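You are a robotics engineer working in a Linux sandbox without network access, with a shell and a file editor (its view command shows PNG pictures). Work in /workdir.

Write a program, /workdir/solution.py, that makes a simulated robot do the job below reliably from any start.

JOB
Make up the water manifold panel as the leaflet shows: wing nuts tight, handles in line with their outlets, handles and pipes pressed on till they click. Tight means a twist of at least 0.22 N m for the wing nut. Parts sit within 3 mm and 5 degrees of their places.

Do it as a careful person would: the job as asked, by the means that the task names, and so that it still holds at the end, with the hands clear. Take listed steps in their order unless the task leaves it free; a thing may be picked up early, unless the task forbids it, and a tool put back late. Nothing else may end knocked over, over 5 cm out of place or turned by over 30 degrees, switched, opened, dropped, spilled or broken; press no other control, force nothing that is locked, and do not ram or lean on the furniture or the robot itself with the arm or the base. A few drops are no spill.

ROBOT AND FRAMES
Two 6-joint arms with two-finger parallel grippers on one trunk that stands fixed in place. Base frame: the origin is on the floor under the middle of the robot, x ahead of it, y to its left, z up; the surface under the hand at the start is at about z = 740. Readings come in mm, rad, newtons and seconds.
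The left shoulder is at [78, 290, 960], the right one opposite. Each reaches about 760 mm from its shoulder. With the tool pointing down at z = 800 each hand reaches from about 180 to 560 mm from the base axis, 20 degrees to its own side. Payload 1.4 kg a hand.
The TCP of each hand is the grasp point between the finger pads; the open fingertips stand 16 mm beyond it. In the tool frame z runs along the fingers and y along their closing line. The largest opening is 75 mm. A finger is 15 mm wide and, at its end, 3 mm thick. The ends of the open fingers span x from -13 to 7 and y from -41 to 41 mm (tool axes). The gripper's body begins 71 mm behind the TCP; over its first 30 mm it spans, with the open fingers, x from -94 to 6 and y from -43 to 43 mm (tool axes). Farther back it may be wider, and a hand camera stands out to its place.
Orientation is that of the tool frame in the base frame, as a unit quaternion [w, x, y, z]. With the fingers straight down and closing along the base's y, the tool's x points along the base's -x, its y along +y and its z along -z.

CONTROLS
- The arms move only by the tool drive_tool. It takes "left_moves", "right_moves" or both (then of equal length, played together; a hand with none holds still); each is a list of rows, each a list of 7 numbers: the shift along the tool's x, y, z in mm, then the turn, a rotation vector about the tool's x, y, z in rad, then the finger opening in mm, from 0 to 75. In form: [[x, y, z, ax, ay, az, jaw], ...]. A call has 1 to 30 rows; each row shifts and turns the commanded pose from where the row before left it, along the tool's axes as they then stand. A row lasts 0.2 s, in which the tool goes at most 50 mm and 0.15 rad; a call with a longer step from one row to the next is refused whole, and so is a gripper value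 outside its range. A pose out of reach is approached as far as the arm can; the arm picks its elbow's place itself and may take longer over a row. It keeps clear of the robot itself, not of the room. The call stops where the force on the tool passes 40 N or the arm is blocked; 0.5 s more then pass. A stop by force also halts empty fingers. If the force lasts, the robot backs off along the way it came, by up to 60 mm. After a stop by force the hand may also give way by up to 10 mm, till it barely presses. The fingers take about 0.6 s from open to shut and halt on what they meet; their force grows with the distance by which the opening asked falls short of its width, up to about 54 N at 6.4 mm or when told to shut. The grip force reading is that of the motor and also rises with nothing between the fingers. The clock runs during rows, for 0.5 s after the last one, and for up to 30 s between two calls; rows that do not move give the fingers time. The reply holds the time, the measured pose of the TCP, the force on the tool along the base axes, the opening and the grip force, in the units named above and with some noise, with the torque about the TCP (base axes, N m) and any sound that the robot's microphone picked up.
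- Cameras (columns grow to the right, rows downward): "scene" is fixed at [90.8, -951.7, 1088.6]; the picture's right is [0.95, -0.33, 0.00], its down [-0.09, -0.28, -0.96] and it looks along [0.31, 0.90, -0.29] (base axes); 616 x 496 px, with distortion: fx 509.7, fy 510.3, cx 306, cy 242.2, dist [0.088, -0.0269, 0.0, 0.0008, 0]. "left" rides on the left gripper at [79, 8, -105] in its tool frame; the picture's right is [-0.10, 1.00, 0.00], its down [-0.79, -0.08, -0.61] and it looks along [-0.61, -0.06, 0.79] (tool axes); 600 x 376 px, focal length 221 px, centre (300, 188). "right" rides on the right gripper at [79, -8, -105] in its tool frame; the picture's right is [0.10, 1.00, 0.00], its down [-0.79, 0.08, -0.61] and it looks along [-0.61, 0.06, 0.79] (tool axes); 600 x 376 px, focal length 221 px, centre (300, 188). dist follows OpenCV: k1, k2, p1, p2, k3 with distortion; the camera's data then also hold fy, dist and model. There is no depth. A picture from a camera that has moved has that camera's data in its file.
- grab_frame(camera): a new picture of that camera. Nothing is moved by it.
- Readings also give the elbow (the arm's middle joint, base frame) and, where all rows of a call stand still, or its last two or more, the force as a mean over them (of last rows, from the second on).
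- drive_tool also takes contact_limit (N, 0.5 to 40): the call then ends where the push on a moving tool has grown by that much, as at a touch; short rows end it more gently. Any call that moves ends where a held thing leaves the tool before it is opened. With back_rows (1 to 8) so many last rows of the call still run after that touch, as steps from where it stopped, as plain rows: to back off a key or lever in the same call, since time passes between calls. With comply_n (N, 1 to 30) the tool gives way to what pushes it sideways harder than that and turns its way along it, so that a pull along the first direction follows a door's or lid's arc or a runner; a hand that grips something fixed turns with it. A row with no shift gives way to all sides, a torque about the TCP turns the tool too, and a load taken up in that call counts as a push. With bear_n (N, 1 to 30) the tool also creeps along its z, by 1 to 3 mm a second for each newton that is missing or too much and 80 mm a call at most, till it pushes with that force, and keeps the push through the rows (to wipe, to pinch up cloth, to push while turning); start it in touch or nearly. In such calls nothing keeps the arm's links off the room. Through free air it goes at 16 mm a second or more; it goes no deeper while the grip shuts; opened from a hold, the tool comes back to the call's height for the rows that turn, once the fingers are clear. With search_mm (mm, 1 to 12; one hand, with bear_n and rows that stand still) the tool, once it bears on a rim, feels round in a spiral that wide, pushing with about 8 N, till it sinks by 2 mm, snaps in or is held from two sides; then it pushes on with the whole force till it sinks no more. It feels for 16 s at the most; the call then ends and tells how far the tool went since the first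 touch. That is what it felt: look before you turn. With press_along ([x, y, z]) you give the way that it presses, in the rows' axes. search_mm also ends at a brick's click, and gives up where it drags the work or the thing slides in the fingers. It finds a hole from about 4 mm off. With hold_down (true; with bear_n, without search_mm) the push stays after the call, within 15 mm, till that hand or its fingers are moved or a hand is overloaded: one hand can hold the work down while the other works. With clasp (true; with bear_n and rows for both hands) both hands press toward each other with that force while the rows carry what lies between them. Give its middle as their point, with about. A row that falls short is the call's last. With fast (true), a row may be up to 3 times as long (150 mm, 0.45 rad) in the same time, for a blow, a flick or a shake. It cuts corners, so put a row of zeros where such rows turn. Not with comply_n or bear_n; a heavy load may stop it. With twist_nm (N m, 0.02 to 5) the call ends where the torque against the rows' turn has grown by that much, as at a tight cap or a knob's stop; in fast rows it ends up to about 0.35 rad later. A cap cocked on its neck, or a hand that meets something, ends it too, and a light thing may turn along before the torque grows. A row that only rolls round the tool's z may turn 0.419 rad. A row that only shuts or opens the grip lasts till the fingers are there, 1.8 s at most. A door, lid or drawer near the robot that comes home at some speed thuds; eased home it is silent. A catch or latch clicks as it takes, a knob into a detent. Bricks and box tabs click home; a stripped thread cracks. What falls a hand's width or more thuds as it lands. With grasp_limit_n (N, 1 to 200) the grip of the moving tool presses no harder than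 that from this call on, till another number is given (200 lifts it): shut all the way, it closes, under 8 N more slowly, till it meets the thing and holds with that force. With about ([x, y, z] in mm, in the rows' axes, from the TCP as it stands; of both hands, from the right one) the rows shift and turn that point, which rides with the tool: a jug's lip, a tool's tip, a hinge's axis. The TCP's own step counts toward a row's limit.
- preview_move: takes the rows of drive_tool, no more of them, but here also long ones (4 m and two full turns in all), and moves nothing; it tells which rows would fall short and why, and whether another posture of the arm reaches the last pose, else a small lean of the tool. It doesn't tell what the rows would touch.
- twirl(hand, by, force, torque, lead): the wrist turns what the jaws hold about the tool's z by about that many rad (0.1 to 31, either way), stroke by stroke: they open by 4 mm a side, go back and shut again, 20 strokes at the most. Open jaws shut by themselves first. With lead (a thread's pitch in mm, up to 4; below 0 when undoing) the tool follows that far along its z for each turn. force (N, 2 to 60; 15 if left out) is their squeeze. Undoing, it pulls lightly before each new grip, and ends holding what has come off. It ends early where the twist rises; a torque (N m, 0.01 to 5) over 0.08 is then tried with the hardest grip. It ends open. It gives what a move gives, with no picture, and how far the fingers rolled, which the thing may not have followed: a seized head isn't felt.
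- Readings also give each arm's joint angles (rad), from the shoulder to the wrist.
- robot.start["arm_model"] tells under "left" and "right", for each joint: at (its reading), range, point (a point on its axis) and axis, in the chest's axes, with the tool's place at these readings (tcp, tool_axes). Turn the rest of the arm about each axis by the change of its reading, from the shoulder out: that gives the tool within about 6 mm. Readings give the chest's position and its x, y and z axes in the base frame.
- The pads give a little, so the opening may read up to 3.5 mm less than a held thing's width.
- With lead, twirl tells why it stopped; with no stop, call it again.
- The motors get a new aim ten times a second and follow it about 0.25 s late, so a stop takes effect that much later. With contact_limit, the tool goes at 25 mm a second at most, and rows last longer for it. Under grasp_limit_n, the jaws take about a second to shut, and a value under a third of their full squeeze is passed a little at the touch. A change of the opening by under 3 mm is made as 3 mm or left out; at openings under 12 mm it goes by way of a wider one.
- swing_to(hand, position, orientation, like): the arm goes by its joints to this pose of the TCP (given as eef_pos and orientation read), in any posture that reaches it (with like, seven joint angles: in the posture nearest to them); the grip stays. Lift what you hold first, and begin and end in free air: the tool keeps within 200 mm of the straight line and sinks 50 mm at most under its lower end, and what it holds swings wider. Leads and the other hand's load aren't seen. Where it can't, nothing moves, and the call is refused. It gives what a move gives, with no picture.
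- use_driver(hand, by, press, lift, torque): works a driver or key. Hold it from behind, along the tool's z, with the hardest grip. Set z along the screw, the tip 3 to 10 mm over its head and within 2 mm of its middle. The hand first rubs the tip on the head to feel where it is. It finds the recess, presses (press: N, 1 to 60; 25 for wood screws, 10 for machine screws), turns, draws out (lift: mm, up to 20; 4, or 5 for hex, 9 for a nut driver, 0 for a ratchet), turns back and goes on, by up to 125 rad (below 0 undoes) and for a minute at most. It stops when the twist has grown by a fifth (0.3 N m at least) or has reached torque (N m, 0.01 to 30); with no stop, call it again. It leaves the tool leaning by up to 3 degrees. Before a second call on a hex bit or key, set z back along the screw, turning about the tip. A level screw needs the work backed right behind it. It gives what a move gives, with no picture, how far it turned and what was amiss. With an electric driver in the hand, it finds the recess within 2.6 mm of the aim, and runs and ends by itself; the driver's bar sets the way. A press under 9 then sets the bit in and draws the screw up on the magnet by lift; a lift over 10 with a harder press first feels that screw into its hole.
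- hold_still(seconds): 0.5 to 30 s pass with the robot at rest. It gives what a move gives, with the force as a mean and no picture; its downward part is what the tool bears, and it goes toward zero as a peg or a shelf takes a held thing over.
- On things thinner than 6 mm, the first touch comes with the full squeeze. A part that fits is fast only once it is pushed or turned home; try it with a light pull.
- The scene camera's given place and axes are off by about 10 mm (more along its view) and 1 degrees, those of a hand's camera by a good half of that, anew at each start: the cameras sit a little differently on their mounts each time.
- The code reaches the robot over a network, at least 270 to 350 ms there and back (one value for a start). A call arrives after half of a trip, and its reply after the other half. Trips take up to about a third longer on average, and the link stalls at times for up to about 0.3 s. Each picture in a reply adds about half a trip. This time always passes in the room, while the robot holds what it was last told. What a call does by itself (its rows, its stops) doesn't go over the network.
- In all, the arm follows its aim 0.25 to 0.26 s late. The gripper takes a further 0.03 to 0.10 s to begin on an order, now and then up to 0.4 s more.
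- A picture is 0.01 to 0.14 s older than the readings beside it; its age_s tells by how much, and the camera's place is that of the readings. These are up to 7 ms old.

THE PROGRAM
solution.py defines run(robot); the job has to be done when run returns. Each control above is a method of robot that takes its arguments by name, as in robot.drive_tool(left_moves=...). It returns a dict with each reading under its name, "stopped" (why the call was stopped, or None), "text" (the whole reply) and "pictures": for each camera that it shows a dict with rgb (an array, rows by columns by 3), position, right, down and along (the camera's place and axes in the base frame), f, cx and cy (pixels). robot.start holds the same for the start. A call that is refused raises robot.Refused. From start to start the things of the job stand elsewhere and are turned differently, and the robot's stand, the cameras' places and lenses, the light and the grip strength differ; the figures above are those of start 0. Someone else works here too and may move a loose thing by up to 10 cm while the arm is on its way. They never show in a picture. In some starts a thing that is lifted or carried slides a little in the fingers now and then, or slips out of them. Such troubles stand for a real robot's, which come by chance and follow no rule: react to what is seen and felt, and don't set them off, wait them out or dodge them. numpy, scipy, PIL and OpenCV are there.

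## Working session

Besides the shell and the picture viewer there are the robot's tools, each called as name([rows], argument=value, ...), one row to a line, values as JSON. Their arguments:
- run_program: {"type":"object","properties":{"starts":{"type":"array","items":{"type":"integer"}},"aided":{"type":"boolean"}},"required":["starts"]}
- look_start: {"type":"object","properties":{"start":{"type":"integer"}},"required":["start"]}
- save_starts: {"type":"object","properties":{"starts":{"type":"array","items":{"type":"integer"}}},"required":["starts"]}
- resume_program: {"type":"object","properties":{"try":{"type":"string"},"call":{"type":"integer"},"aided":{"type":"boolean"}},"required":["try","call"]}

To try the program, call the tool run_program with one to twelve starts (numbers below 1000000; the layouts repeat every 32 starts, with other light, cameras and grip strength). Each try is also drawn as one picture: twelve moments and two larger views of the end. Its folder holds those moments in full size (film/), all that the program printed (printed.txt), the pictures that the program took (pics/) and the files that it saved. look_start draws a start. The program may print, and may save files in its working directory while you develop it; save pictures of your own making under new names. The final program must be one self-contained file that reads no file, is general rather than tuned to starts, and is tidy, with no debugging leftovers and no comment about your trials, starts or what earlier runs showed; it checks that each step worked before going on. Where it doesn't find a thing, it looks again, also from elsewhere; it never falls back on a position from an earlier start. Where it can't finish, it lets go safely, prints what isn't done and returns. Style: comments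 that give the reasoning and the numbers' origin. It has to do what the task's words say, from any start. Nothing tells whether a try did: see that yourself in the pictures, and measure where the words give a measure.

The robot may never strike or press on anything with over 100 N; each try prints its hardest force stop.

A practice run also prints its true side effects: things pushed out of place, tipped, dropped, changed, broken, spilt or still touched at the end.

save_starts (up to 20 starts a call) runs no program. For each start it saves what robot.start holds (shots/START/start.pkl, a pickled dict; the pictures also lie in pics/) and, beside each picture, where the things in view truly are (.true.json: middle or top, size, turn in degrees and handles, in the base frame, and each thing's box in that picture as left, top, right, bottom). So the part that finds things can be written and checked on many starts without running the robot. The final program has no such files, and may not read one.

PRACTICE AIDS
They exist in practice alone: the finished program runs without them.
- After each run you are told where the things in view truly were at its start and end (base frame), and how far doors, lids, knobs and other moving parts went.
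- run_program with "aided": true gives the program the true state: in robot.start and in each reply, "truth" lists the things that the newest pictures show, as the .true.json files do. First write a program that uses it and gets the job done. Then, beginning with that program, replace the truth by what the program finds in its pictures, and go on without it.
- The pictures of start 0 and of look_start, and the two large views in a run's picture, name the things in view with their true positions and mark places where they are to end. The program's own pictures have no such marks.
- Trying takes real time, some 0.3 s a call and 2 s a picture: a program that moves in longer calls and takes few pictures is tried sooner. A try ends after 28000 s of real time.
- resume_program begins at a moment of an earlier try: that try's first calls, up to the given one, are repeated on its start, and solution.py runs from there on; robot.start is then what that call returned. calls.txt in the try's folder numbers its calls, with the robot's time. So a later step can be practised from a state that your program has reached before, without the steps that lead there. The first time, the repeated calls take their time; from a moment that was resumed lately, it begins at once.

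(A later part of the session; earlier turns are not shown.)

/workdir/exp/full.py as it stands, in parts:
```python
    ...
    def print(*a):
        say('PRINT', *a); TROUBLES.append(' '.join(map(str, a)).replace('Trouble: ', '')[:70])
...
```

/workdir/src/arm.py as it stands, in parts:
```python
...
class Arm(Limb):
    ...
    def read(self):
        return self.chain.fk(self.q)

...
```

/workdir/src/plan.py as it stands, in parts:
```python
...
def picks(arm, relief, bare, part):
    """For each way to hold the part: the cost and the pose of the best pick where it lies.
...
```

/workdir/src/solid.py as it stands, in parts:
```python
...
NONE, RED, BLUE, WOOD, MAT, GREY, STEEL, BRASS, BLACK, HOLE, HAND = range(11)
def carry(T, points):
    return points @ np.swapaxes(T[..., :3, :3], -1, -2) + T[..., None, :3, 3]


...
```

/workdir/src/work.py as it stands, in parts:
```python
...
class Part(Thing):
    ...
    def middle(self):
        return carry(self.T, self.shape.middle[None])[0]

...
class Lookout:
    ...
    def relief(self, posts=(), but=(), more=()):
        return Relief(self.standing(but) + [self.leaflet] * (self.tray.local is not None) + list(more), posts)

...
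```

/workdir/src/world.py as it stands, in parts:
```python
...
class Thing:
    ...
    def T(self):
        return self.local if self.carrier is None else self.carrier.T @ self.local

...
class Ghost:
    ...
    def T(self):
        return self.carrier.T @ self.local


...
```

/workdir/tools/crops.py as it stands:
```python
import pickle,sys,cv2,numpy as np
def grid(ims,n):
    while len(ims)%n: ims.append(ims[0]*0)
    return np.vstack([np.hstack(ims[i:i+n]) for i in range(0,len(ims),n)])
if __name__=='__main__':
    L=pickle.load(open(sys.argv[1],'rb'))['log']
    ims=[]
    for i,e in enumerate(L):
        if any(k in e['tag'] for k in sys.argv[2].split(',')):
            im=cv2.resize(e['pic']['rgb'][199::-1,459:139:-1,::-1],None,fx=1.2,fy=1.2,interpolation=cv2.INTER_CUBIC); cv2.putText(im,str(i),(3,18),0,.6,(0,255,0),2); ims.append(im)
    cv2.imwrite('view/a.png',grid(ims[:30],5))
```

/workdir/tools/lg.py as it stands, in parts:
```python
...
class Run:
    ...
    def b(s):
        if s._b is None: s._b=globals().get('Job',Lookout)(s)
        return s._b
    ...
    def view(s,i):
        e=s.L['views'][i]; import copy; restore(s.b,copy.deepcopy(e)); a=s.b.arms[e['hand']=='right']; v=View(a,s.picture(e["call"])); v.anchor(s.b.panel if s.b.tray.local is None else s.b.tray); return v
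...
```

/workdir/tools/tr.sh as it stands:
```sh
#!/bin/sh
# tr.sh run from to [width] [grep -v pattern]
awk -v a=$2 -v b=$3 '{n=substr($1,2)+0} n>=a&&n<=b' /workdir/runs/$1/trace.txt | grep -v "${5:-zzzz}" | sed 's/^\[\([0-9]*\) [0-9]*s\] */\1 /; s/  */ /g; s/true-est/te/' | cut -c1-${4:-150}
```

```bash
cd /workdir; cat src/plan.py src/space.py
```

```text
# ---------------------------------------------------------------- grips and routes

X, Y, Z = np.eye(3)
NEVER = 1e3   # the cost of what cannot be done


def round_about(axis, first, angles):
    return [spin(axis, a) @ first for a in np.radians(angles)]


class Kind:
    """A sort of part: its shape, how it can lie, what turns leave it the same, and how it can be held.

    A pinch is a point of the part, the closing lines through it, its width there, how far
    beyond the TCP that point may lie, and a cost that grows as the hold gets less sure.
    grips[i, k] is the tool's pose in the part's axes: the i-th way to hold it, in its k-th like copy.
    least is the share of its edges that a search must match; grey parts match other things more easily.
    A rest is a tilt in degrees at which it lies on a plane; it comes to an odd one only by a fall."""
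    CLEAR = 5   # mm between each open finger and the part

    def __init__(self, name, shape, rests, same, pinches, least=0.35, mass=0.0, topples=False, odd_rests=()):
        self.name, self.shape, self.least, self.mass, self.topples = name, shape, least, mass, topples
        self.small = shape.radius < 30
        self.rests, self.odd_rests = ([self.resting(spin(X, np.radians(a))) for a in tilts] for tilts in (rests, odd_rests))
        self.same = np.array([pose(R, shape.middle * Z - R @ (shape.middle * Z)) for R in same])
        self.pattern = Pattern(shape)
        grips = []
        for point, lines, width, depths, cost in pinches:
            for y in lines:
                for z in round_about(y, unit(np.cross(y, np.cross(y, Z)) if abs(y[2]) < 0.9 else X), range(0, 360, 10)):
                    R = np.array([np.cross(y, z), y, z]).T
                    # The pad's middle lies 2 mm to the fingers' wide side; near their tips it holds less well.
                    grips += [(pose(R, point - R @ [-2 + max(d - 10, 0) / 2, 0, d]), width, d, cost + max(d - 6, 0) ** 2 / 40) for d in depths]
        T, width, depth, cost = map(np.array, zip(*grips))
        fits = shape.depth(carry(T, skin(width)), 1).max(1) < 0.8
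        for way in (0, 8, 16, 28):
            fits[fits] = shape.depth(carry(backed(T[fits], way), skin(width[fits] + 2 * self.CLEAR)), 3).max(1) < -2
        self.grips, self.width, self.depth, self.cost = self.same @ T[fits, None], width[fits], depth[fits], cost[fits]
        self.opening, self.by_tips = self.width + 2 * self.CLEAR, self.small & (self.width > 30)

    def risk(self, way, lying, T, exposed=False):
        """What it costs more to pinch a part by its tips: near the bench's edge, or where it lies on its side.

        There it may roll on its hub, though seldom under a hand that leans less than 30 degrees."""
        rolls = 25 * (lean_of(T) - 0.52).clip(0) * (abs(lying[..., 2, 2]) < 0.7)
        return self.by_tips[way] * (rolls + exposed * (3 + 10 * lean_of(T) + 3 * self.cost[way]))

    def suits(self, way, opening):
        """Whether the opening reads as it should: the pads give by up to 3.5 mm, and tips that sit askew add up to 3."""
        return -4 < opening - self.width[way] < 0.5 + 1.5 * self.by_tips[way]

    def distrust(self, way):
        """A grip has failed: from now on it and those like it cost more."""
        alike = (self.grips[:, :, :3, 2] @ self.grips[way, 0, :3, 2] > 0.9).any(1)
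        self.cost += 2 * (alike & (self.width == self.width[way]) & (self.depth >= self.depth[way]))

    def resting(self, R):
        """The pose in which the part, turned so, touches a plane with its middle over the origin."""
        return pose(R, np.r_[-(R @ self.shape.middle)[:2], -(self.shape.corners @ R[2]).min()])


def manifold_kind(colour):
    side = 1 if colour == RED else -1
    # The middle branch lies under the centre of mass; the body offers room between the branches.
    pinches = [(np.array([side * x, 0, 0]), round_about(X, k * Y, range(-30, 31, 10)), 20.3, (8,), 0) for x in (33, 41) for k in (1, -1)]
    pinches += [(np.array([0, y, 0]), round_about(Y, k * X, range(-30, 31, 10)), 30.4, (8,), 0.6) for y in (25, -25) for k in (1, -1)]
    return Kind('hot manifold' if colour == RED else 'cold manifold', manifold_shape(colour), (0,), [np.eye(3)], pinches, 0.4, 0.3)


def bar_kind():
    pinches = [(np.array([x, 0, z]), [Y], 16, depths, abs(x) / 60 + cost) for x in (-45, -36, -26, 0, 26, 36, 45) for z in (3.5, 8.5)
               for depths, cost in (((8, 11), 0), ((12.5,), 3))]
    pinches += [(np.array([x, 0, 6]), [Z], 12, (8, 11, 12.5), abs(x) / 60) for x in (-42, -24, 0, 24, 42)]
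    same = [spin(Z, a) @ spin(X, b) for a in (0, np.pi) for b in (0, np.pi)]
    return Kind('clamp bar', bar_shape(), (0, 90), same, pinches, 0.48, topples=True)


def nut_kind():
    # The wings' tips slope, so the very ends of the fingers are good for turning it but hardly for lifting it.
    pinches = [(np.array([0, 0, 6.5]), [Y], 14.8, (8, 11), 0), (np.array([0, 0, 13.5]), [X], 37.6, (8, 10.5), 0.3),
               (np.array([0, 0, 14.5]), [X], 37.6, (12.5,), 7), (np.array([0, 0, 5.5]), [Z, -Z], 13, (13.5,), 0)]
    return Kind('wing nut', nut_shape(), (0, 90, 180), [np.eye(3), spin(Z, np.pi)], pinches, 0.5, odd_rests=(121,))


def handle_kind(colour):
    pinches = [(np.array([0, 0, 10]), [Y], 16, (7, 10, 12), 0), (np.array([0, 0, 10]), [X], 40, (7, 10, 12), 0.1),
               (np.array([0, 0, 8.5]), [Z, -Z], 18.4, (10,), 0.1)]
    return Kind('red handle' if colour == RED else 'blue handle', handle_shape(colour), (0, 87, 180),
                [np.eye(3), spin(Z, np.pi)], pinches)


def pipe_kind(colour):
    pinches = [(np.array([0, 0, 72]), [X], 16, (0, 9), 0)]
    same = [spin(Z, a) @ spin(X, b) for a in np.radians(range(0, 360, 15)) for b in (0, np.pi)]
    return Kind('red pipe' if colour == RED else 'blue pipe', pipe_shape(colour), (0, 90), same, pinches, 0.42)


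def lean_of(T):
    return np.arccos(np.clip(-T[..., 2, 2], -1, 1))


def pose_costs(arm, relief, T, opening, rise):
    """What it costs to have the open hand at each of these poses, and to get to and from them."""
    shape, opening, T = T.shape[:-2], np.broadcast_to(opening, T.shape[:-2]).ravel(), T.reshape(-1, 4, 4)
    lean, cost = lean_of(T), np.full(len(T), 2 * NEVER)
    # The gripper's body meets the bench at a lean of about 55 degrees; only higher up can it lean more.
    ok = np.nonzero(lean < np.minimum(0.95 + (T[:, 2, 3] - BOARD_Z).clip(0) / 150, 1.5))[0]
    room, slack = np.full((2, len(T)), 9.)
    for way in (lambda T: T, lambda T: backed(T, 35), lambda T: moved(T, rise * UP)):
        room[ok] = np.minimum(room[ok], arm.reaches(way(T[ok]), relief))
        ok = ok[room[ok] > 0.04]
    for way in (0, 14, 35):
        slack[ok] = np.minimum(slack[ok], relief.slack(backed(T[ok], way), opening[ok]))
        cost[ok] = NEVER + 0.55 - slack[ok]   # tells a search how near it has come
        ok = ok[slack[ok] > 0.55]
    blind = relief.hides((backed(T[ok], 15) @ arm.lens)[:, :3, 3], T[ok, :3, 3], 45, 2)
    # A closing line that slopes shoves the part with its lower finger.
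    cost[ok] = (lean[ok] / 0.6) ** 2 + 1.2 / slack[ok] ** 2 + 0.08 / room[ok] + 3 * T[ok, 2, 1] ** 2 + 2 * blind
    return cost.reshape(shape)


def picks(arm, relief, bare, part):
    """For each way to hold the part: the cost and the pose of the best pick where it lies.

    bare is the relief without the part: on it, the jaws must be free to shut. In a tight place
    the hand may stand somewhat askew or aside, as the shutting jaws square the part."""
    kind = part.kind
    way, copy = np.nonzero(arm.room(part.T @ kind.grips) > -0.3)
    way, copy = (index[lean_of(part.T @ kind.grips[way, copy]) < 1.6] for index in (way, copy))
    small = min(25 / kind.shape.radius, 1)
    # The usual turns, shifts and gap beside each finger. Met askew at its tips, a part would spin out.
    usuals = np.where(kind.by_tips[:, None], [0.06, 0.07, 0.06, 1.5, 3, 1, 4], [0.22, 0.07, 0.3 * small, 4, 3, 3, 4])
    off, tried = np.zeros((len(way), 7)), []
    for turn in range(4):
        pinch = pose(None, [-2, 0, 10])
        T = part.T @ kind.grips[way, copy] @ pinch @ poses(rot(off[:, :3]), off[:, 3:6]) @ inv(pinch)
        opening = np.minimum(kind.width[way] + 2 * (kind.CLEAR + off[:, 6]), 75)
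        cost = pose_costs(arm, relief, T, opening, 30) + ((off / usuals[way]) ** 2).sum(1)
        for share in (0, 0.5):
            ok = np.nonzero(cost < NEVER)[0]
            cost[ok] += NEVER * (bare.slack(T[ok], kind.width[way[ok]] * (1 - share) + opening[ok] * share) < 0.2)
        tried.append((way, cost, T))
        if not len(way) or cost.min() < 2 and not turn:
            break
        parents = np.repeat(np.argsort(cost)[:250], 14)
        way, copy, usual = way[parents], copy[parents], usuals[way[parents]]
        off = (off[parents] + DICE.normal(size=(len(way), 7)) * usual * 0.7 ** (turn + 1)).clip(-1.8 * usual, 1.8 * usual)
        off[:, 5] = np.maximum(off[:, 5], np.minimum(kind.depth[way] - 13, 0))   # the pads must still cover it
    way, cost, T = map(np.concatenate, zip(*tried))
    cost += kind.risk(way, part.T, T, part.exposed)
    best = [(2 * NEVER, None)] * len(kind.grips)
    for i in np.argsort(-cost):
        best[way[i]] = cost[i], T[i]
    return best


def eased(places, grips, kind):
    """The poses in which to let a part go so that it settles at these places.

    A small part rights itself from about 40 degrees, so up to 18 of a strong lean are saved.
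    A bar that was taken up on its edge is let go 43 degrees from flat; it falls flat from 53."""
    T = places @ grips
    axis, tilt = unit(np.cross(UP, T[..., :3, 2]) + 1e-9), (lean_of(T) - 0.45).clip(0, 0.31) * kind.small
    if kind.topples:
        axis = places[..., :3, 0] * np.sign((places[..., :3, 0] * axis).sum(-1, keepdims=True))
        tilt = 0.75 * (abs(T[..., 2, 1] * places[..., 2, 2]) > 0.9)
    R = rot((axis * tilt[..., None]).reshape(-1, 3)).reshape(T.shape[:-2] + (3, 3))
    middle = carry(places, kind.shape.middle[None])[..., 0, :]
    return poses(R, middle - np.einsum('...ij,...j->...i', R, middle) + (0.5 + 10 * tilt[..., None]) * UP) @ places


def shoves(arm, relief, bare):
    """The cost, first pose and shift of the best push of the shut fingers that takes a cornered part into the open.

    The part is what the relief has more than the bare one. I reckon that it goes straight, or 2 mm aside along a wall."""
    own = (relief.height > bare.height).astype('u1')
    floor = np.median(bare.height[own > 0])
    free = cv2.distanceTransform((abs(bare.height - floor) < 3).astype('u1'), cv2.DIST_L2, 3).ravel().clip(0, 25)
    walls = cv2.erode(bare.height, np.ones((5, 5))).ravel() > floor + 3
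    rim = max(cv2.findContours(own, cv2.RETR_EXTERNAL, cv2.CHAIN_APPROX_NONE)[0], key=len)[:, 0, ::-1]
    dx, dy = (slope[tuple(rim.T)] for slope in np.gradient(cv2.GaussianBlur(own.astype('f4'), (0, 0), 2)))
    rim = rim + relief.CORNER

    def rate(place, slant, back, length, *attitude):
        k = (place * (len(rim) - 1)).astype(int)
        way = spin(UP, np.arctan2(dy, dx)[k] + slant)[..., 0]
        gone = rim[::len(rim) // 40 + 1] + np.linspace(0, 1, 7)[:, None, None, None] * (way[:, :2] * length[:, None])[:, None]
        blocked, room = walls[bare.cells(gone)].sum(2), free[bare.cells(gone[::6])]
        far = np.linalg.norm(gone[::6].mean(2) - arm.chain.point[0, :2], axis=2)
        before, after = room.min(2) + room.mean(2) - ((far - 360) / 35) ** 2   # about 360 mm out the hand can lean every way
        tip, shift, R = np.c_[rim[k], 0 * k] - way * back[:, None], way * (back + length)[:, None], tool(*attitude)
        shares = np.linspace(0, 1, 7)
        tip[:, 2] = bare.top(tip + shares[:, None, None] * shift, 2).max(0) + 3.5
        T = poses(R, tip - R @ [1, 0, FINGER[0, 0]])
        cost = 3 * NEVER * ((blocked > blocked[0]).any(0) | (after < before + 3) | (tip[:, 2] > relief.top(rim[k], 3) - 4))
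        for share in shares:
            ok = np.nonzero(cost < 2 * NEVER)[0]
            cost[ok] = np.maximum(cost[ok], pose_costs(arm, bare if share else relief, moved(T[ok], share * shift[ok]), 0, 30))
        return cost + (3 * slant ** 2 + back / 8 + length / 30 - (after - before) / 3) * (cost < NEVER), T, shift

    # The rubber tips hold on a face while they push within about 35 degrees of square to it.
    low, high = np.array([(0, 1), (-0.6, 0.6), (5, 28), (12, 70), (-4, 4), (0, 0.95), (-4, 4)]).T
    trials = DICE.uniform(low, high, (20000, 7))
    for size in 0.4, 0.25, 0.15, 0.1, 0.06, 0.04, 0.02, 0.01:   # each young trial differs from its parent in some respects
        best = trials[np.argsort(rate(*trials.T)[0])[:120]]
        steps = DICE.normal(size=(2400, 7)) * (DICE.random((2400, 7)) < 0.4) * size * (high - low)
        trials = np.vstack([best, (np.repeat(best, 20, 0) + steps).clip(low, high)])
    return min(zip(*rate(*trials.T)), key=lambda shove: shove[0])


class Route:
    """The cheapest way of a part to one of its goals, set down and gripped anew as often as needed."""

    def __init__(self, part, picks, reliefs, goals, goal_costs, stops):
        kind, self.part, self.picks, self.reliefs = part.kind, part, picks, reliefs
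        self.toll = 4 + 2 * max(part.stops - 2, 0)   # what a stop costs; it grows, so that no part goes round in circles
        self.places = {arm: np.broadcast_to(goals[:, None, None], (len(goals),) + kind.grips.shape) for arm in reliefs}
        self.then = {arm: goal_costs(arm, reliefs[arm], goals[:, None, None] @ kind.grips, kind.opening[:, None]) for arm in reliefs}
        self.goals = len(goals)
        self._choose()
        if self.cost > 2 * self.toll and len(stops):
            self._add_stops(stops[:, None, None])
            self._choose()

    def _costs(self, arm, T):
        return pose_costs(arm, self.reliefs[arm], T, self.part.kind.opening[:, None], 30)

    def _add_stops(self, stops):
        kind, arms = self.part.kind, list(self.reliefs)
        drops = eased(stops, kind.grips, kind)
        risk = kind.risk(np.arange(len(kind.grips))[:, None], stops, stops @ kind.grips)
        up = np.array([(self._costs(arm, stops @ kind.grips) + risk).min(2) + kind.cost for arm in arms])
        down = np.array([self._costs(arm, drops @ kind.grips) + self.toll for arm in arms])
        onward = np.array([self.then[arm].min((0, 2)) for arm in arms])
        for _ in range(4):
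            value = (up + onward[:, None]).min((0, 2))
            onward = np.minimum(onward, (down.min(3) + value[:, None]).min(1))
        self.stops = stops[:, 0, 0]
        for arm, costs in zip(arms, down):
            self.places[arm] = np.concatenate([self.places[arm], drops])
            self.then[arm] = np.concatenate([self.then[arm], costs + value[:, None, None]])

    def _choose(self):
        kind = self.part.kind
        totals = {arm: [pick[0] for pick in self.picks[arm]] + kind.cost + self.then[arm].min((0, 2)) for arm in self.reliefs}
        self.arm = arm = min(totals, key=lambda arm: totals[arm].min())
        self.way, self.cost = totals[arm].argmin(), totals[arm].min()
        then = self.then[arm][:, self.way]
        place, copy = np.unravel_index(then.argmin(), then.shape)
        if self.cost >= NEVER:
            return
        self.pick = inv(self.part.T) @ self.picks[arm][self.way][1]
        # Of the like copies of the grip, one is the pick's as the part lies, and one suits the next place.
        self.grip = min(kind.grips[self.way], key=lambda G: np.dot(apart(G, self.pick), (1, 100)))
        self.hold = kind.grips[self.way, copy]
        self.goal = place if place < self.goals else None
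        self.target = self.places[arm][place, self.way, copy]
        self.settled = self.target if place < self.goals else self.stops[place - self.goals]


# ---------------------------------------------------------------- free space

def _hand_points():
    """Points on the hand's skin, the side to which the jaws move each, and the margin that each wants."""
    sections = np.vstack([FINGER, [-61, -92, 5, 2.7, 31]])
    rows = []
    for z in (15.5, 13, 10, 6, 2, -3, -8, -14, -20, -27, -34, -40, -47, -54, -61):
        x0, x1, y0, y1 = (np.interp(-z, -sections[:, 0], column) for column in sections.T[1:])
        outline = [(x, y) for x in np.linspace(x0, x1, int((x1 - x0) / (7 - z / 8)) + 2) for y in (y0, y1)]
        outline += [(x0, y) for y in np.linspace(y0, y1, int((y1 - y0) / 12) + 2)[1:-1]]   # no valve stem may slip between
        rows += [(x, side * y, z, side) for x, y in outline for side in (1, -1)]
    rows += [(x, y, -71, 0) for x in np.linspace(-94, 6, 7) for y in np.linspace(-43, 43, 7) if abs(x + 44) > 40 or y % 43 == 0]
    rows += [(x, y, z, 0) for z in (-86, -101) for x in np.linspace(-94, 6, 6) for y in np.linspace(-46, 46, 6) if max(abs(x + 44), abs(y)) > 45]
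    rows += [(x, y, -110, 0) for x in (18, 32, 46, 60) for y in (-9, 9)]   # the camera's stalk, and the camera
    rows += [(92 + x, y, -116 + z, 0) for x, z in ((-17, 0), (-9, 15), (9, 15), (17, 0), (5, -17)) for y in (-17, 0, 17)]
    rows += [(38 * np.cos(a) - 44, 38 * np.sin(a), z, 0) for z in (-120, -145, -170, -198) for a in np.arange(10) * np.pi / 5]   # its motor
    rows = np.array(rows, 'f4')
    # The hand is placed by its tips to about a millimetre, and turned to about three degrees.
    return rows[:, :3], rows[:, 3:] * np.array([0, 0.5, 0], 'f4'), (1 + np.hypot(rows[:, 0] - 1, rows[:, 2] - 15.5) / 17).clip(0, 10)


SKIN, SKIN_OPENS, SKIN_MARGIN = _hand_points()


def skin(opening):
    return SKIN + SKIN_OPENS * np.asarray(opening, 'f4')[..., None, None]


class Relief:
    """The room as a map of heights on a 1 mm grid, as one arm has to mind it."""
    CORNER, SIZE = np.array([0, -850]), (950, 1500)
    STEPS = np.array([0, 1, 2, 4, 7, 11, 17, 24], 'f4')   # the map is also kept widened by so many mm
    STAND = 165, 862   # the front edge and the top of the plate that carries the arms, by preview_move

    def __init__(self, things, posts=()):
        height = self.height = np.full(self.SIZE, BENCH_Z, 'f4')
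        height[:self.STAND[0], 350:1350] = self.STAND[1]
        for thing in things:
            for solid in thing.shape.solids * (not thing.rough):
                self._draw(solid, thing.T)
        for p in posts:   # the other arm's foot and hand
            self._draw(rod(NONE, 2, p[:2], 125, 0, 1400), np.eye(4))
        maps = [height]
        for r in range(int(self.STEPS[-1])):
            height = cv2.dilate(height, cv2.getStructuringElement(cv2.MORPH_RECT if r % 3 == 1 else cv2.MORPH_CROSS, (3, 3)))
            if r + 1 in self.STEPS:
                maps.append(height)
        self.maps = np.array(maps).reshape(len(maps), -1)

    def _draw(self, solid, T):
        corners, normals = carry(T, solid.corners) - np.append(self.CORNER, 0), solid.normals @ T[:3, :3].T
        low, high = (np.clip(c[:2], 0, self.SIZE).astype(int) for c in (corners.min(0), corners.max(0) + 2))
        patch, up = self.height[low[0]:high[0], low[1]:high[1]], normals[:, 2] > 0.1
        if patch.size:
            hull = cv2.convexHull(np.rint((corners[:, :2] - low)[:, ::-1] * 8).astype('i4'))
            covered = cv2.fillConvexPoly(np.zeros(patch.shape, 'u1'), hull, 1, shift=3) > 0
            x, y = (np.arange(low[k], high[k]) + self.CORNER[k] - T[k, 3] for k in (0, 1))
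            faces = [(d - n[0] * x[:, None] - n[1] * y) / n[2] for n, d in zip(normals[up], solid.offsets[up])]
            np.maximum(patch, np.min(faces, 0) + T[2, 3], out=patch, where=covered)

    def cells(self, p):
        i = np.rint(p[..., :2] - self.CORNER).astype('i4')
        return i[..., 0].clip(0, self.SIZE[0] - 1) * self.SIZE[1] + i[..., 1].clip(0, self.SIZE[1] - 1)

    def top(self, p, step=0):
        return self.maps[step][self.cells(p)]

    def gap(self, p, below=2):
        """About how far points are from what stands there; at rest a gap below counts double, as heights are surer."""
        cells, gap = self.cells(p), -99
        for r, heights in zip(self.STEPS, self.maps):
            gap = np.maximum(gap, np.minimum(r + 0.5, below * (p[..., 2] - heights[cells])))
        return gap

    def slack(self, T, opening):
        """The hand's least gap at each of these poses, as a multiple of the margin that it wants."""
        T, slack = T.astype('f4'), np.zeros(len(T))
        opening = np.broadcast_to(opening, len(T))
        for i in range(0, len(T), 500):
            part = slice(i, i + 500)
            slack[part] = (self.gap(carry(T[part], skin(opening[part]))) / SKIN_MARGIN).min(1)
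        return slack

    def hides(self, eyes, p, own=25, step=4):
        """Whether something stands between each eye and its point; so many mm at the point are its own."""
        way = (eyes - p)[:, None]
        shares = (np.arange(own, 200, 3)[:, None] / np.linalg.norm(way, axis=2, keepdims=True)).clip(0, 1)
        steps = eyes[:, None] - way * (1 - shares)
        return (self.top(steps, step) > steps[..., 2]).any(1)
```

```bash
cd /workdir; grep -n "STEP\|ROUTE" runs/030_start4/trace.txt | head -12 | cut -c1-170; echo; sh tools/tr.sh 031_start4 95 175 170 "settle"; echo ...; sh tools/tr.sh 031_start4 950 960 170;  sh tools/tr.sh 031_start4 1095 1175 170; cat tools/lg.py
```

```text
1:[0 14s] STEP <lambda> tray
42:[103 202s] STEP fit_manifold hot manifold
47:[111 235s] STEP fit_manifold cold manifold
51:[120 259s] ROUTE red handle [ 665. -153.  755.] tilt 26 cost 18.0 right w 16 d 12 lean [41. 52.] goal None [375.  94. 758.] 7s
64:[144 307s] ROUTE cold manifold [529.  90. 780.] tilt 1 cost 3.4 right w 30.4 d 8 lean [23. 22.] goal 0 [ 459. -133.  797.] 1s
92:[186 401s] STEP fit_manifold hot manifold
93:[186 407s] ROUTE hot manifold [ 531. -357.  780.] tilt 0 cost 2.3 right w 30.4 d 8 lean [14. 14.] goal 0 [ 519. -133.  797.] 1s
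114:[220 500s] STEP fit_bar clamp bar
115:[220 502s] ROUTE clamp bar [ 430. -464.  760.] tilt 179 cost 2.4 right w 16 d 11.0 lean [1. 0.] goal 1 [ 490. -225.  812.] 1s
159:[282 727s] STEP fit_bar clamp bar
160:[282 729s] ROUTE clamp bar [424. 198. 760.] tilt 0 cost 3.6 left w 16 d 11.0 lean [20. 20.] goal 0 [488. -41. 812.] 2s
201:[341 895s] STEP fit_bar clamp bar

97 look 19 r pan 0.90 
97 search hot manifold [ 530. -334. 774.] -> [ 533. -353. 781.] tilt 0 0.63
97 search cold manifold [516. 70. 774.] -> [527. 93. 780.] tilt 0 0.68
97 search red handle [ 366. -368. 761.] -> [ 364. -368. 763.] tilt 0 0.70
97 search red handle [ 335. -421. 761.] -> [ 329. -428. 763.] tilt 0 0.65
97 search red handle [ 675. -148. 747.] -> [ 672. -144. 748.] tilt 0 0.35
97 search red handle [ 475. -399. 813.] -> [ 475. -394. 819.] tilt 75 0.08
97 search red handle [ 542. -378. 761.] -> [ 564. -371. 790.] tilt 150 0.05
97 search red handle [ 602. -377. 761.] -> [ 592. -370. 762.] tilt 180 0.06
97 search red handle [ 516. -474. 781.] -> [ 529. -476. 853.] tilt 180 0.00
97 search red handle [519. 126. 812.] -> [518. 123. 828.] tilt 71 0.07
97 search red handle [ 474. -347. 796.] -> [ 487. -330. 794.] tilt 87 0.07
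97 search blue handle [371. 164. 761.] -> [370. 162. 763.] tilt 0 0.63
97 search blue handle [334. -45. 761.] -> [334. -44. 763.] tilt 0 0.68
97 search blue handle [ 331. -181. 761.] -> [ 325. -178. 763.] tilt 0 0.68
97 search wing nut [358. 224. 761.] -> [359. 223. 764.] tilt 0 0.66
97 search wing nut [ 423. -467. 761.] -> [ 431. -462. 765.] tilt 0 0.36
97 search wing nut [ 424. -503. 761.] -> [ 427. -503. 761.] tilt 90 0.31
97 search wing nut [589. -17. 779.] -> [592. -16. 782.] tilt 180 0.29
97 search wing nut [418. 201. 761.] -> [422. 199. 764.] tilt 0 0.35
97 search wing nut [419. 149. 761.] -> [414. 159. 760.] tilt 90 0.31
97 search wing nut [381. -40. 779.] -> [383. -26. 772.] tilt 47 0.11
97 search clamp bar [ 424. -475. 762.] -> [ 431. -462. 760.] tilt 0 0.67
97 search clamp bar [418. 197. 762.] -> [422. 199. 760.] tilt 0 0.64
97 search red handle [ 675. -148. 747.] -> [ 670. -148. 751.] tilt 29 0.51
97 search wing nut [589. -17. 779.] -> [590. -28. 773.] tilt 52 0.14
97 search wing nut [381. -40. 779.] -> [380. -24. 774.] tilt 149 0.15
97 search wing nut [ 500. -510. 761.] -> [ 495. -513. 764.] tilt 0 0.64
97 MARK 01
97 STEP fit_manifold hot manifold
101 look 20 r pan 0.89 
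106 look 21 r pan 0.95 
106 search red handle [ 670. -148. 751.] -> [ 665. -149. 755.] tilt 31 0.52
106 ROUTE hot manifold [ 532. -353. 781.] tilt 0 cost 2.0 right w 30.4 d 8 lean [14. 14.] goal 0 [ 519. -130. 797.] 1s
110 look 22 r pan 0.91 hotman 0.69 te [ 1.3 0.2 -1.3] yaw -90 tilt 0
113 look 23 r pan 0.84 hotman 0.67 te [ 1.2 0.2 -1.2] yaw -90 tilt 0
115 grip [-0.4 0.3 0.6 -0.1 -0. -0.2] 29.7
118 look 24 r pan 0.86 hotman 0.64 te [ 0.5 -0.1 -1. ] yaw -90 tilt 1
122 look 25 r pan 0.84 hotman 0.67 [-0.5 -3.1 36.4] t0.3 y-1.0 te [-0.1 -0.7 -1. ] yaw -1 tilt 0
125 look 26 r pan 0.78 hotman 0.65 [-0.6 0.7 20. ] t0.2 y0.0 te [ 0.1 -1.1 -0.6] yaw 0 tilt 0
130 look 27 r pan 0.70 bluhan 0.38 hotman 0.66 [-0. 0.3 12.7] t0.0 y0.1 te [-0.5 -0.7 -0.3] yaw 0 tilt 0
131 down [0.1 0.3 5.4] t0.2 y0.1 push 0 F [-3.4, -1.5, -5.0] 
132 down [ 0.2 -0.6 1.4] t0.1 y0.1 push 0 F [2.0, 1.1, -2.5] 
133 down [1. 0.7 0.1] t0.5 y0.1 push 0 F [3.1, 0.7, 0.4] 
135 look 28 r pan 0.67 hotman 0.67 [0.9 1.1 0.4] t0.5 y0.0 te [-0.3 -0.5 -0.3] yaw 0 tilt 0
139 look 29 r pan 0.79 hotman 0.71 te [-0.1 -0.1 -0.9] yaw 0 tilt 0
139 CHECK hot manifold [0.6 0.7 0.6] t0.3 y0.1 te [-0.1 -0.1 -0.9] yaw 0 tilt 0
139 MARK 02
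139 STEP fit_manifold cold manifold
139 ROUTE cold manifold [527. 94. 780.] tilt 1 cost 3.4 right w 30.4 d 8 lean [23. 22.] goal 0 [ 458. -131. 797.] 1s
143 look 30 r pan 0.82 colman 0.71 te [-0.4 -0.6 -0.9] yaw -90 tilt 0
146 look 31 r pan 0.72 colman 0.67 te [-0.3 -0.5 -0.9] yaw -90 tilt 0
151 grip [ 0.5 0.3 0.7 0.1 -0.2 -0. ] 29.7
154 look 32 r pan 0.74 colman 0.66 te [-0.5 -0.9 -0.7] yaw -90 tilt 2
158 look 33 r pan 0.69 colman 0.66 [ 2.3 -3.9 36.4] t1.3 y-0.4 te [-0.7 -0.6 -1.5] yaw 0 tilt 2
161 look 34 r pan 0.59 colman 0.68 [ 0.6 -2. 17.3] t0.8 y0.1 te [ 0. -1.1 -0.7] yaw 0 tilt 1
164 look 35 r pan 0.64 colman 0.68 [ 0.7 -0.7 13.1] t0.5 y0.2 te [-0. -0.4 -0.6] yaw 0 tilt 1
165 down [ 0.5 -1. 4.9] t0.2 y-0.0 push 0 F [-2.5, 0.2, -3.8] 
166 down [ 0.6 -0.1 2.2] t0.4 y-0.0 push 0 F [-8.6, -1.6, -2.1] 
167 down [-0.3 -0.2 1.1] t0.2 y-0.0 push 0 F [-4.8, -0.7, -1.6] 
170 look 36 r pan 0.66 colman 0.66 [-0. 0.2 1.2] t0.2 y0.0 te [-0.2 -0.2 -0.7] yaw 0 tilt 1
174 look 37 r pan 0.65 colman 0.75 te [ 0.5 -0. -1.2] yaw 0 tilt 0
174 CHECK cold manifold [ 0.2 -0. 0.4] t0.3 y0.1 te [ 0.5 -0. -1.2] yaw 0 tilt 0
174 MARK 03
174 STEP fit_bar clamp bar
174 ROUTE clamp bar [ 432. -462. 760.] tilt 1 cost 2.4 right w 16 d 11.0 lean [1. 0.] goal 1 [ 490. -222. 812.] 3s
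...
950 9 {} [543.6, -124.3, 827.0] F [-1.25, -0.25, 22.88] M [-0.04, -0.38, 0.02] o 15.0 ['heard: snap']
950 press [-2.7 -1.1 -1.1] t0.6 y0.0 push 21 F [-1.25, -0.25, 22.88] snap
955 look 146 r pan 0.68 redhan 0.88 te [-0.2 -0.3 -0.5] yaw 0 tilt 0
955 MARK 09
955 STEP fit_handle red handle
955 PRINT Trouble: I find no way to grip the red handle and put it in place
955 STEP fit_handle blue handle
960 look 147 r pan 0.76 redhan 0.40 
1095 press [ 0.2 1.9 -2.9] t0.5 y0.2 push 14 F [0.73, -1.2, 15.93] 
1096 press [ 0.6 2.4 -3.2] t0.4 y0.2 push 14 F [0.65, -1.55, 16.85] 
1097 press [ 0.2 3.4 -4.8] t1.1 y0.3 push 21 F [-2.36, 3.25, 21.79] 
1098 press [-0.2 4.2 -5.8] t1.0 y0.3 push 21 F [-1.32, 1.62, 22.87] 
1099 press [-0.6 4.1 -6.2] t1.1 y0.3 push 21 F [-1.96, 2.08, 23.75] 
1100 9 {} [415.0, -71.1, 820.4] F [-3.86, 3.09, 25.38] M [-0.18, -0.47, 0.08] o 15.0 ['heard: snap']
1100 press [ -0.6 8.4 -10.8] t2.3 y0.3 push 28 F [-3.86, 3.09, 25.38] snap
1105 look 174 l pan 0.91 bluhan 0.43 bluhan 0.86 true?
1105 MARK 12
1105 STEP fit_handle red handle
1105 SHOVE red handle [ 671. -148. 753.]
1112 look 175 r pan 0.67 hotman 0.40 redhan 0.29 
1113 settle r [-1.2 -0.8 -0.7 0. 0.1 0.2] lead [ 2. 2. -6. 2. 3. 4.]
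1115 look 176 r pan 0.75 hotman 0.31 redhan 0.28 
1116 settle r [-0.2 0.4 0.3 0. -0.3 0.1] lead [-1. 3. -8. 9. 1. 2.]
1119 SHOVED [ 682. -140. 753.]
1119 PRINT Trouble: I find no way to grip the red handle and put it in place
1119 STEP fit_handle red handle
1126 look 177 r pan 0.73 redhan 0.44 
1130 look 178 r pan 0.13 hotman 0.43 redhan 0.24 
1130 search red handle [ 682. -140. 753.] -> [ 681. -134. 748.] tilt 87 0.49
1130 SHOVE red handle [ 681. -134. 748.]
1135 look 179 r pan 0.68 hotman 0.44 
1136 settle r [-0.2 -0.1 2.4 0.1 -0.4 0.2] lead [ 1. 8. -10. 8. 4. 2.]
1138 look 180 r pan 0.52 
1139 settle r [ 1.8 -0.4 3.3 0.2 -0.7 0.2] lead [ 2. 4. -2. 9. 5. 2.]
1142 SHOVED [ 693. -125. 749.]
1142 PRINT Trouble: I find no way to grip the red handle and put it in place
1142 STEP fit_handle red handle
1151 look 181 r pan 0.85 redhan 0.19 
1156 look 182 r pan 0.91 redhan 0.21 
1156 search red handle [ 693. -125. 749.] -> [ 679. -132. 749.] tilt 87 0.46
1156 SHOVE red handle [ 679. -132. 749.]
1156 SHOVED [ 679. -132. 749.]
1156 PRINT Trouble: I find no way to grip the red handle and put it in place
1156 STEP fit_handle red handle
1160 look 183 r pan 0.84 bluhan 0.41 
1160 search red handle [ 615. -105. 779.] -> [ 599. -115. 839.] tilt 51 0.04
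1160 search red handle [595. -73. 836.] -> [605. -70. 843.] tilt 39 0.12
1164 look 184 r pan 0.88 
1164 search red handle [ 607. -109. 785.] -> [ 598. -100. 798.] tilt 101 0.06
1164 search red handle [ 596. -177. 836.] -> [ 596. -177. 837.] tilt 16 0.10
1164 search red handle [595. -73. 836.] -> [591. -51. 793.] tilt 129 0.02
1168 look 185 r pan 0.90 
1168 search red handle [ 607. -109. 785.] -> [ 592. -104. 834.] tilt 0 0.04
1168 search red handle [ 596. -177. 836.] -> [ 596. -175. 838.] tilt 87 0.10
1168 search red handle [595. -73. 836.] -> [597. -82. 847.] tilt 57 0.07
1172 look 186 r pan 0.91 
1172 search red handle [ 607. -109. 785.] -> [ 591. -116. 832.] tilt 95 0.05
1172 search red handle [ 596. -177. 836.] -> [ 588. -179. 847.] tilt 101 0.09
1172 search red handle [595. -73. 836.] -> [ 603. -102. 837.] tilt 37 0.00
1172 search red handle [522. -46. 822.] -> [505. -51. 826.] tilt 131 0.00
import sys,os,glob,json; os.chdir('/workdir'); sys.path.insert(0,'tools')
for f in 'head kin solid shapes world find space arm plan work hands job'.split():
    if os.path.exists(f'src/{f}.py'): exec(compile(open(f'src/{f}.py').read(),f'src/{f}.py','exec'))
exec(open('exp/debug.py').read())
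from crops import grid
def say(*a): print(*a)
class Run:
    def __init__(s,name):
        s.dir=(glob.glob(f'runs/{name}')+glob.glob(f'runs/{name}*'))[0]; s.L=pickle.load(open(s.dir+'/log.pkl','rb')); s.start=s.L['start']; s._b=None
        s.pics=[c[0] for c in s.L['calls'] if c[1]=='grab_frame']; s.files=sorted((f for f in glob.glob(s.dir+'/pics/*.png') if not os.path.basename(f).startswith('000')),key=lambda f:int(os.path.basename(f).split('_')[0]))[-len(s.pics):]
    @property
    def b(s):
        if s._b is None: s._b=globals().get('Job',Lookout)(s)
        return s._b
    def picture(s,call):
        f=s.files[s.pics.index(call)]; p=json.load(open(f[:-4]+'.json')); p['rgb']=cv2.imread(f)[...,::-1]; return p
    def view(s,i):
        e=s.L['views'][i]; import copy; restore(s.b,copy.deepcopy(e)); a=s.b.arms[e['hand']=='right']; v=View(a,s.picture(e["call"])); v.anchor(s.b.panel if s.b.tray.local is None else s.b.tray); return v
    def show(s,i,z=3,crop=(170,40,430,230),dots=True):
        v=s.view(i); im=overlay(s.b.world,v,z,crop=crop,dots=dots); cv2.putText(im,str(i),(3,18),0,.6,(255,255,0),2); return im
def overlay(w,v,s=3,things=None,crop=None,dots=True):
    things=things or [t for t in w.things() if t.name!='palm']
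    e=Edges(v,things,3); im=cv2.resize(v.rgb[...,::-1],None,fx=s,fy=s,interpolation=cv2.INTER_CUBIC)
    im=(255*(im/255)**.75).astype('u1')
    if len(e.uv) and dots:
        o,sc=e.pick(np.zeros(len(e.uv)),np.ones(len(e.uv)))
        for u,a,b in zip(e.uv,o,sc): cv2.circle(im,tuple(((u+.5)*s).astype(int)),0 if s<3 else 1,(255,0,255) if abs(a)>1 else (0,255,0) if b>.3 else (0,255,255),-1)
    if crop: im=im[int(crop[1]*s):int(crop[3]*s),int(crop[0]*s):int(crop[2]*s)]
    return im[::-1,::-1].copy()
if __name__=='__main__':
    r=Run(sys.argv[1]); I=eval(sys.argv[2]); k=eval('dict(%s)'%(sys.argv[3] if len(sys.argv)>3 else '')); n=k.pop('n',2)
    cv2.imwrite('view/a.png',grid([r.show(i,**k) for i in I],n))
```

```bash
cd /workdir; OMP_NUM_THREADS=1 python3 tools/lg.py 031_start4 "[20,21,175,177,179,182]" "z=3,crop=(200,50,400,200),n=3,dots=True"; cat > /tmp/p4.py <<'EOF'
exec(open("/workdir/tools/lg.py").read().split("if __na"+"me")[0])
for name,i in (('031_start4',21),('030_start4',22),('030_start4',20)):
    r=Run(name); r.view(i); b=r.b
    part=max(b.handles[RED],key=lambda p:p.middle[0]); print(name,part.middle.round(1),carry(inv(b.tray.T),part.middle[None]).round(1),'leaf',b.leaflet.local[0,3], 'R',part.T[:3,:3].round(2).tolist())
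    for k in range(5):
        t=time.time(); print([round(min(c for c,_ in picks(a,b.relief(a.other.parked),b.relief(a.other.parked,[part]),part)),2) for a in b.arms],'%.1f'%(time.time()-t))
EOF
OMP_NUM_THREADS=1 python3 /tmp/p4.py
```

```text
031_start4 [ 667.  -149.2  752.2] [[178.2 -20.9  -1.7]] leaf 247.0 R [[-0.77, -0.46, 0.44], [0.53, -0.85, 0.03], [0.36, 0.26, 0.9]]
[np.float64(2000.0), np.float64(1004.45)] 1.0
[np.float64(2000.0), np.float64(1005.37)] 0.8
[np.float64(2000.0), np.float64(8.32)] 0.8
[np.float64(2000.0), np.float64(1004.78)] 0.8
[np.float64(2000.0), np.float64(1004.08)] 0.8
030_start4 [ 665.4 -154.3  754.1] [[177.2 -20.8   0.2]] leaf 244.0 R [[-0.77, -0.49, 0.41], [0.54, -0.84, -0.0], [0.35, 0.22, 0.91]]
[np.float64(2000.0), np.float64(7.7)] 1.3
[np.float64(2000.0), np.float64(7.52)] 0.8
[np.float64(2000.0), np.float64(1004.65)] 0.8
[np.float64(2000.0), np.float64(6.79)] 0.8
[np.float64(2000.0), np.float64(7.31)] 0.8Traceback (most recent call last):
  File "/tmp/p4.py", line 4, in <module>
    part=max(b.handles[RED],key=lambda p:p.middle[0]); print(name,part.middle.round(1),carry(inv(b.tray.T),part.middle[None]).round(1),'leaf',b.leaflet.local[0,3], 'R',part.T[:3,:3].round(2).tolist())
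  File "/tmp/p4.py", line 4, in <lambda>
    part=max(b.handles[RED],key=lambda p:p.middle[0]); print(name,part.middle.round(1),carry(inv(b.tray.T),part.middle[None]).round(1),'leaf',b.leaflet.local[0,3], 'R',part.T[:3,:3].round(2).tolist())
                                         ^^^^^^^^
  File "src/work.py", line 19, in middle
    return carry(self.T, self.shape.middle[None])[0]
           ~~~~~^^^^^^^^^^^^^^^^^^^^^^^^^^^^^^^^^
  File "src/solid.py", line 9, in carry
    return points @ np.swapaxes(T[..., :3, :3], -1, -2) + T[..., None, :3, 3]
                                ~^^^^^^^^^^^^^
TypeError: 'NoneType' object is not subscriptable
```

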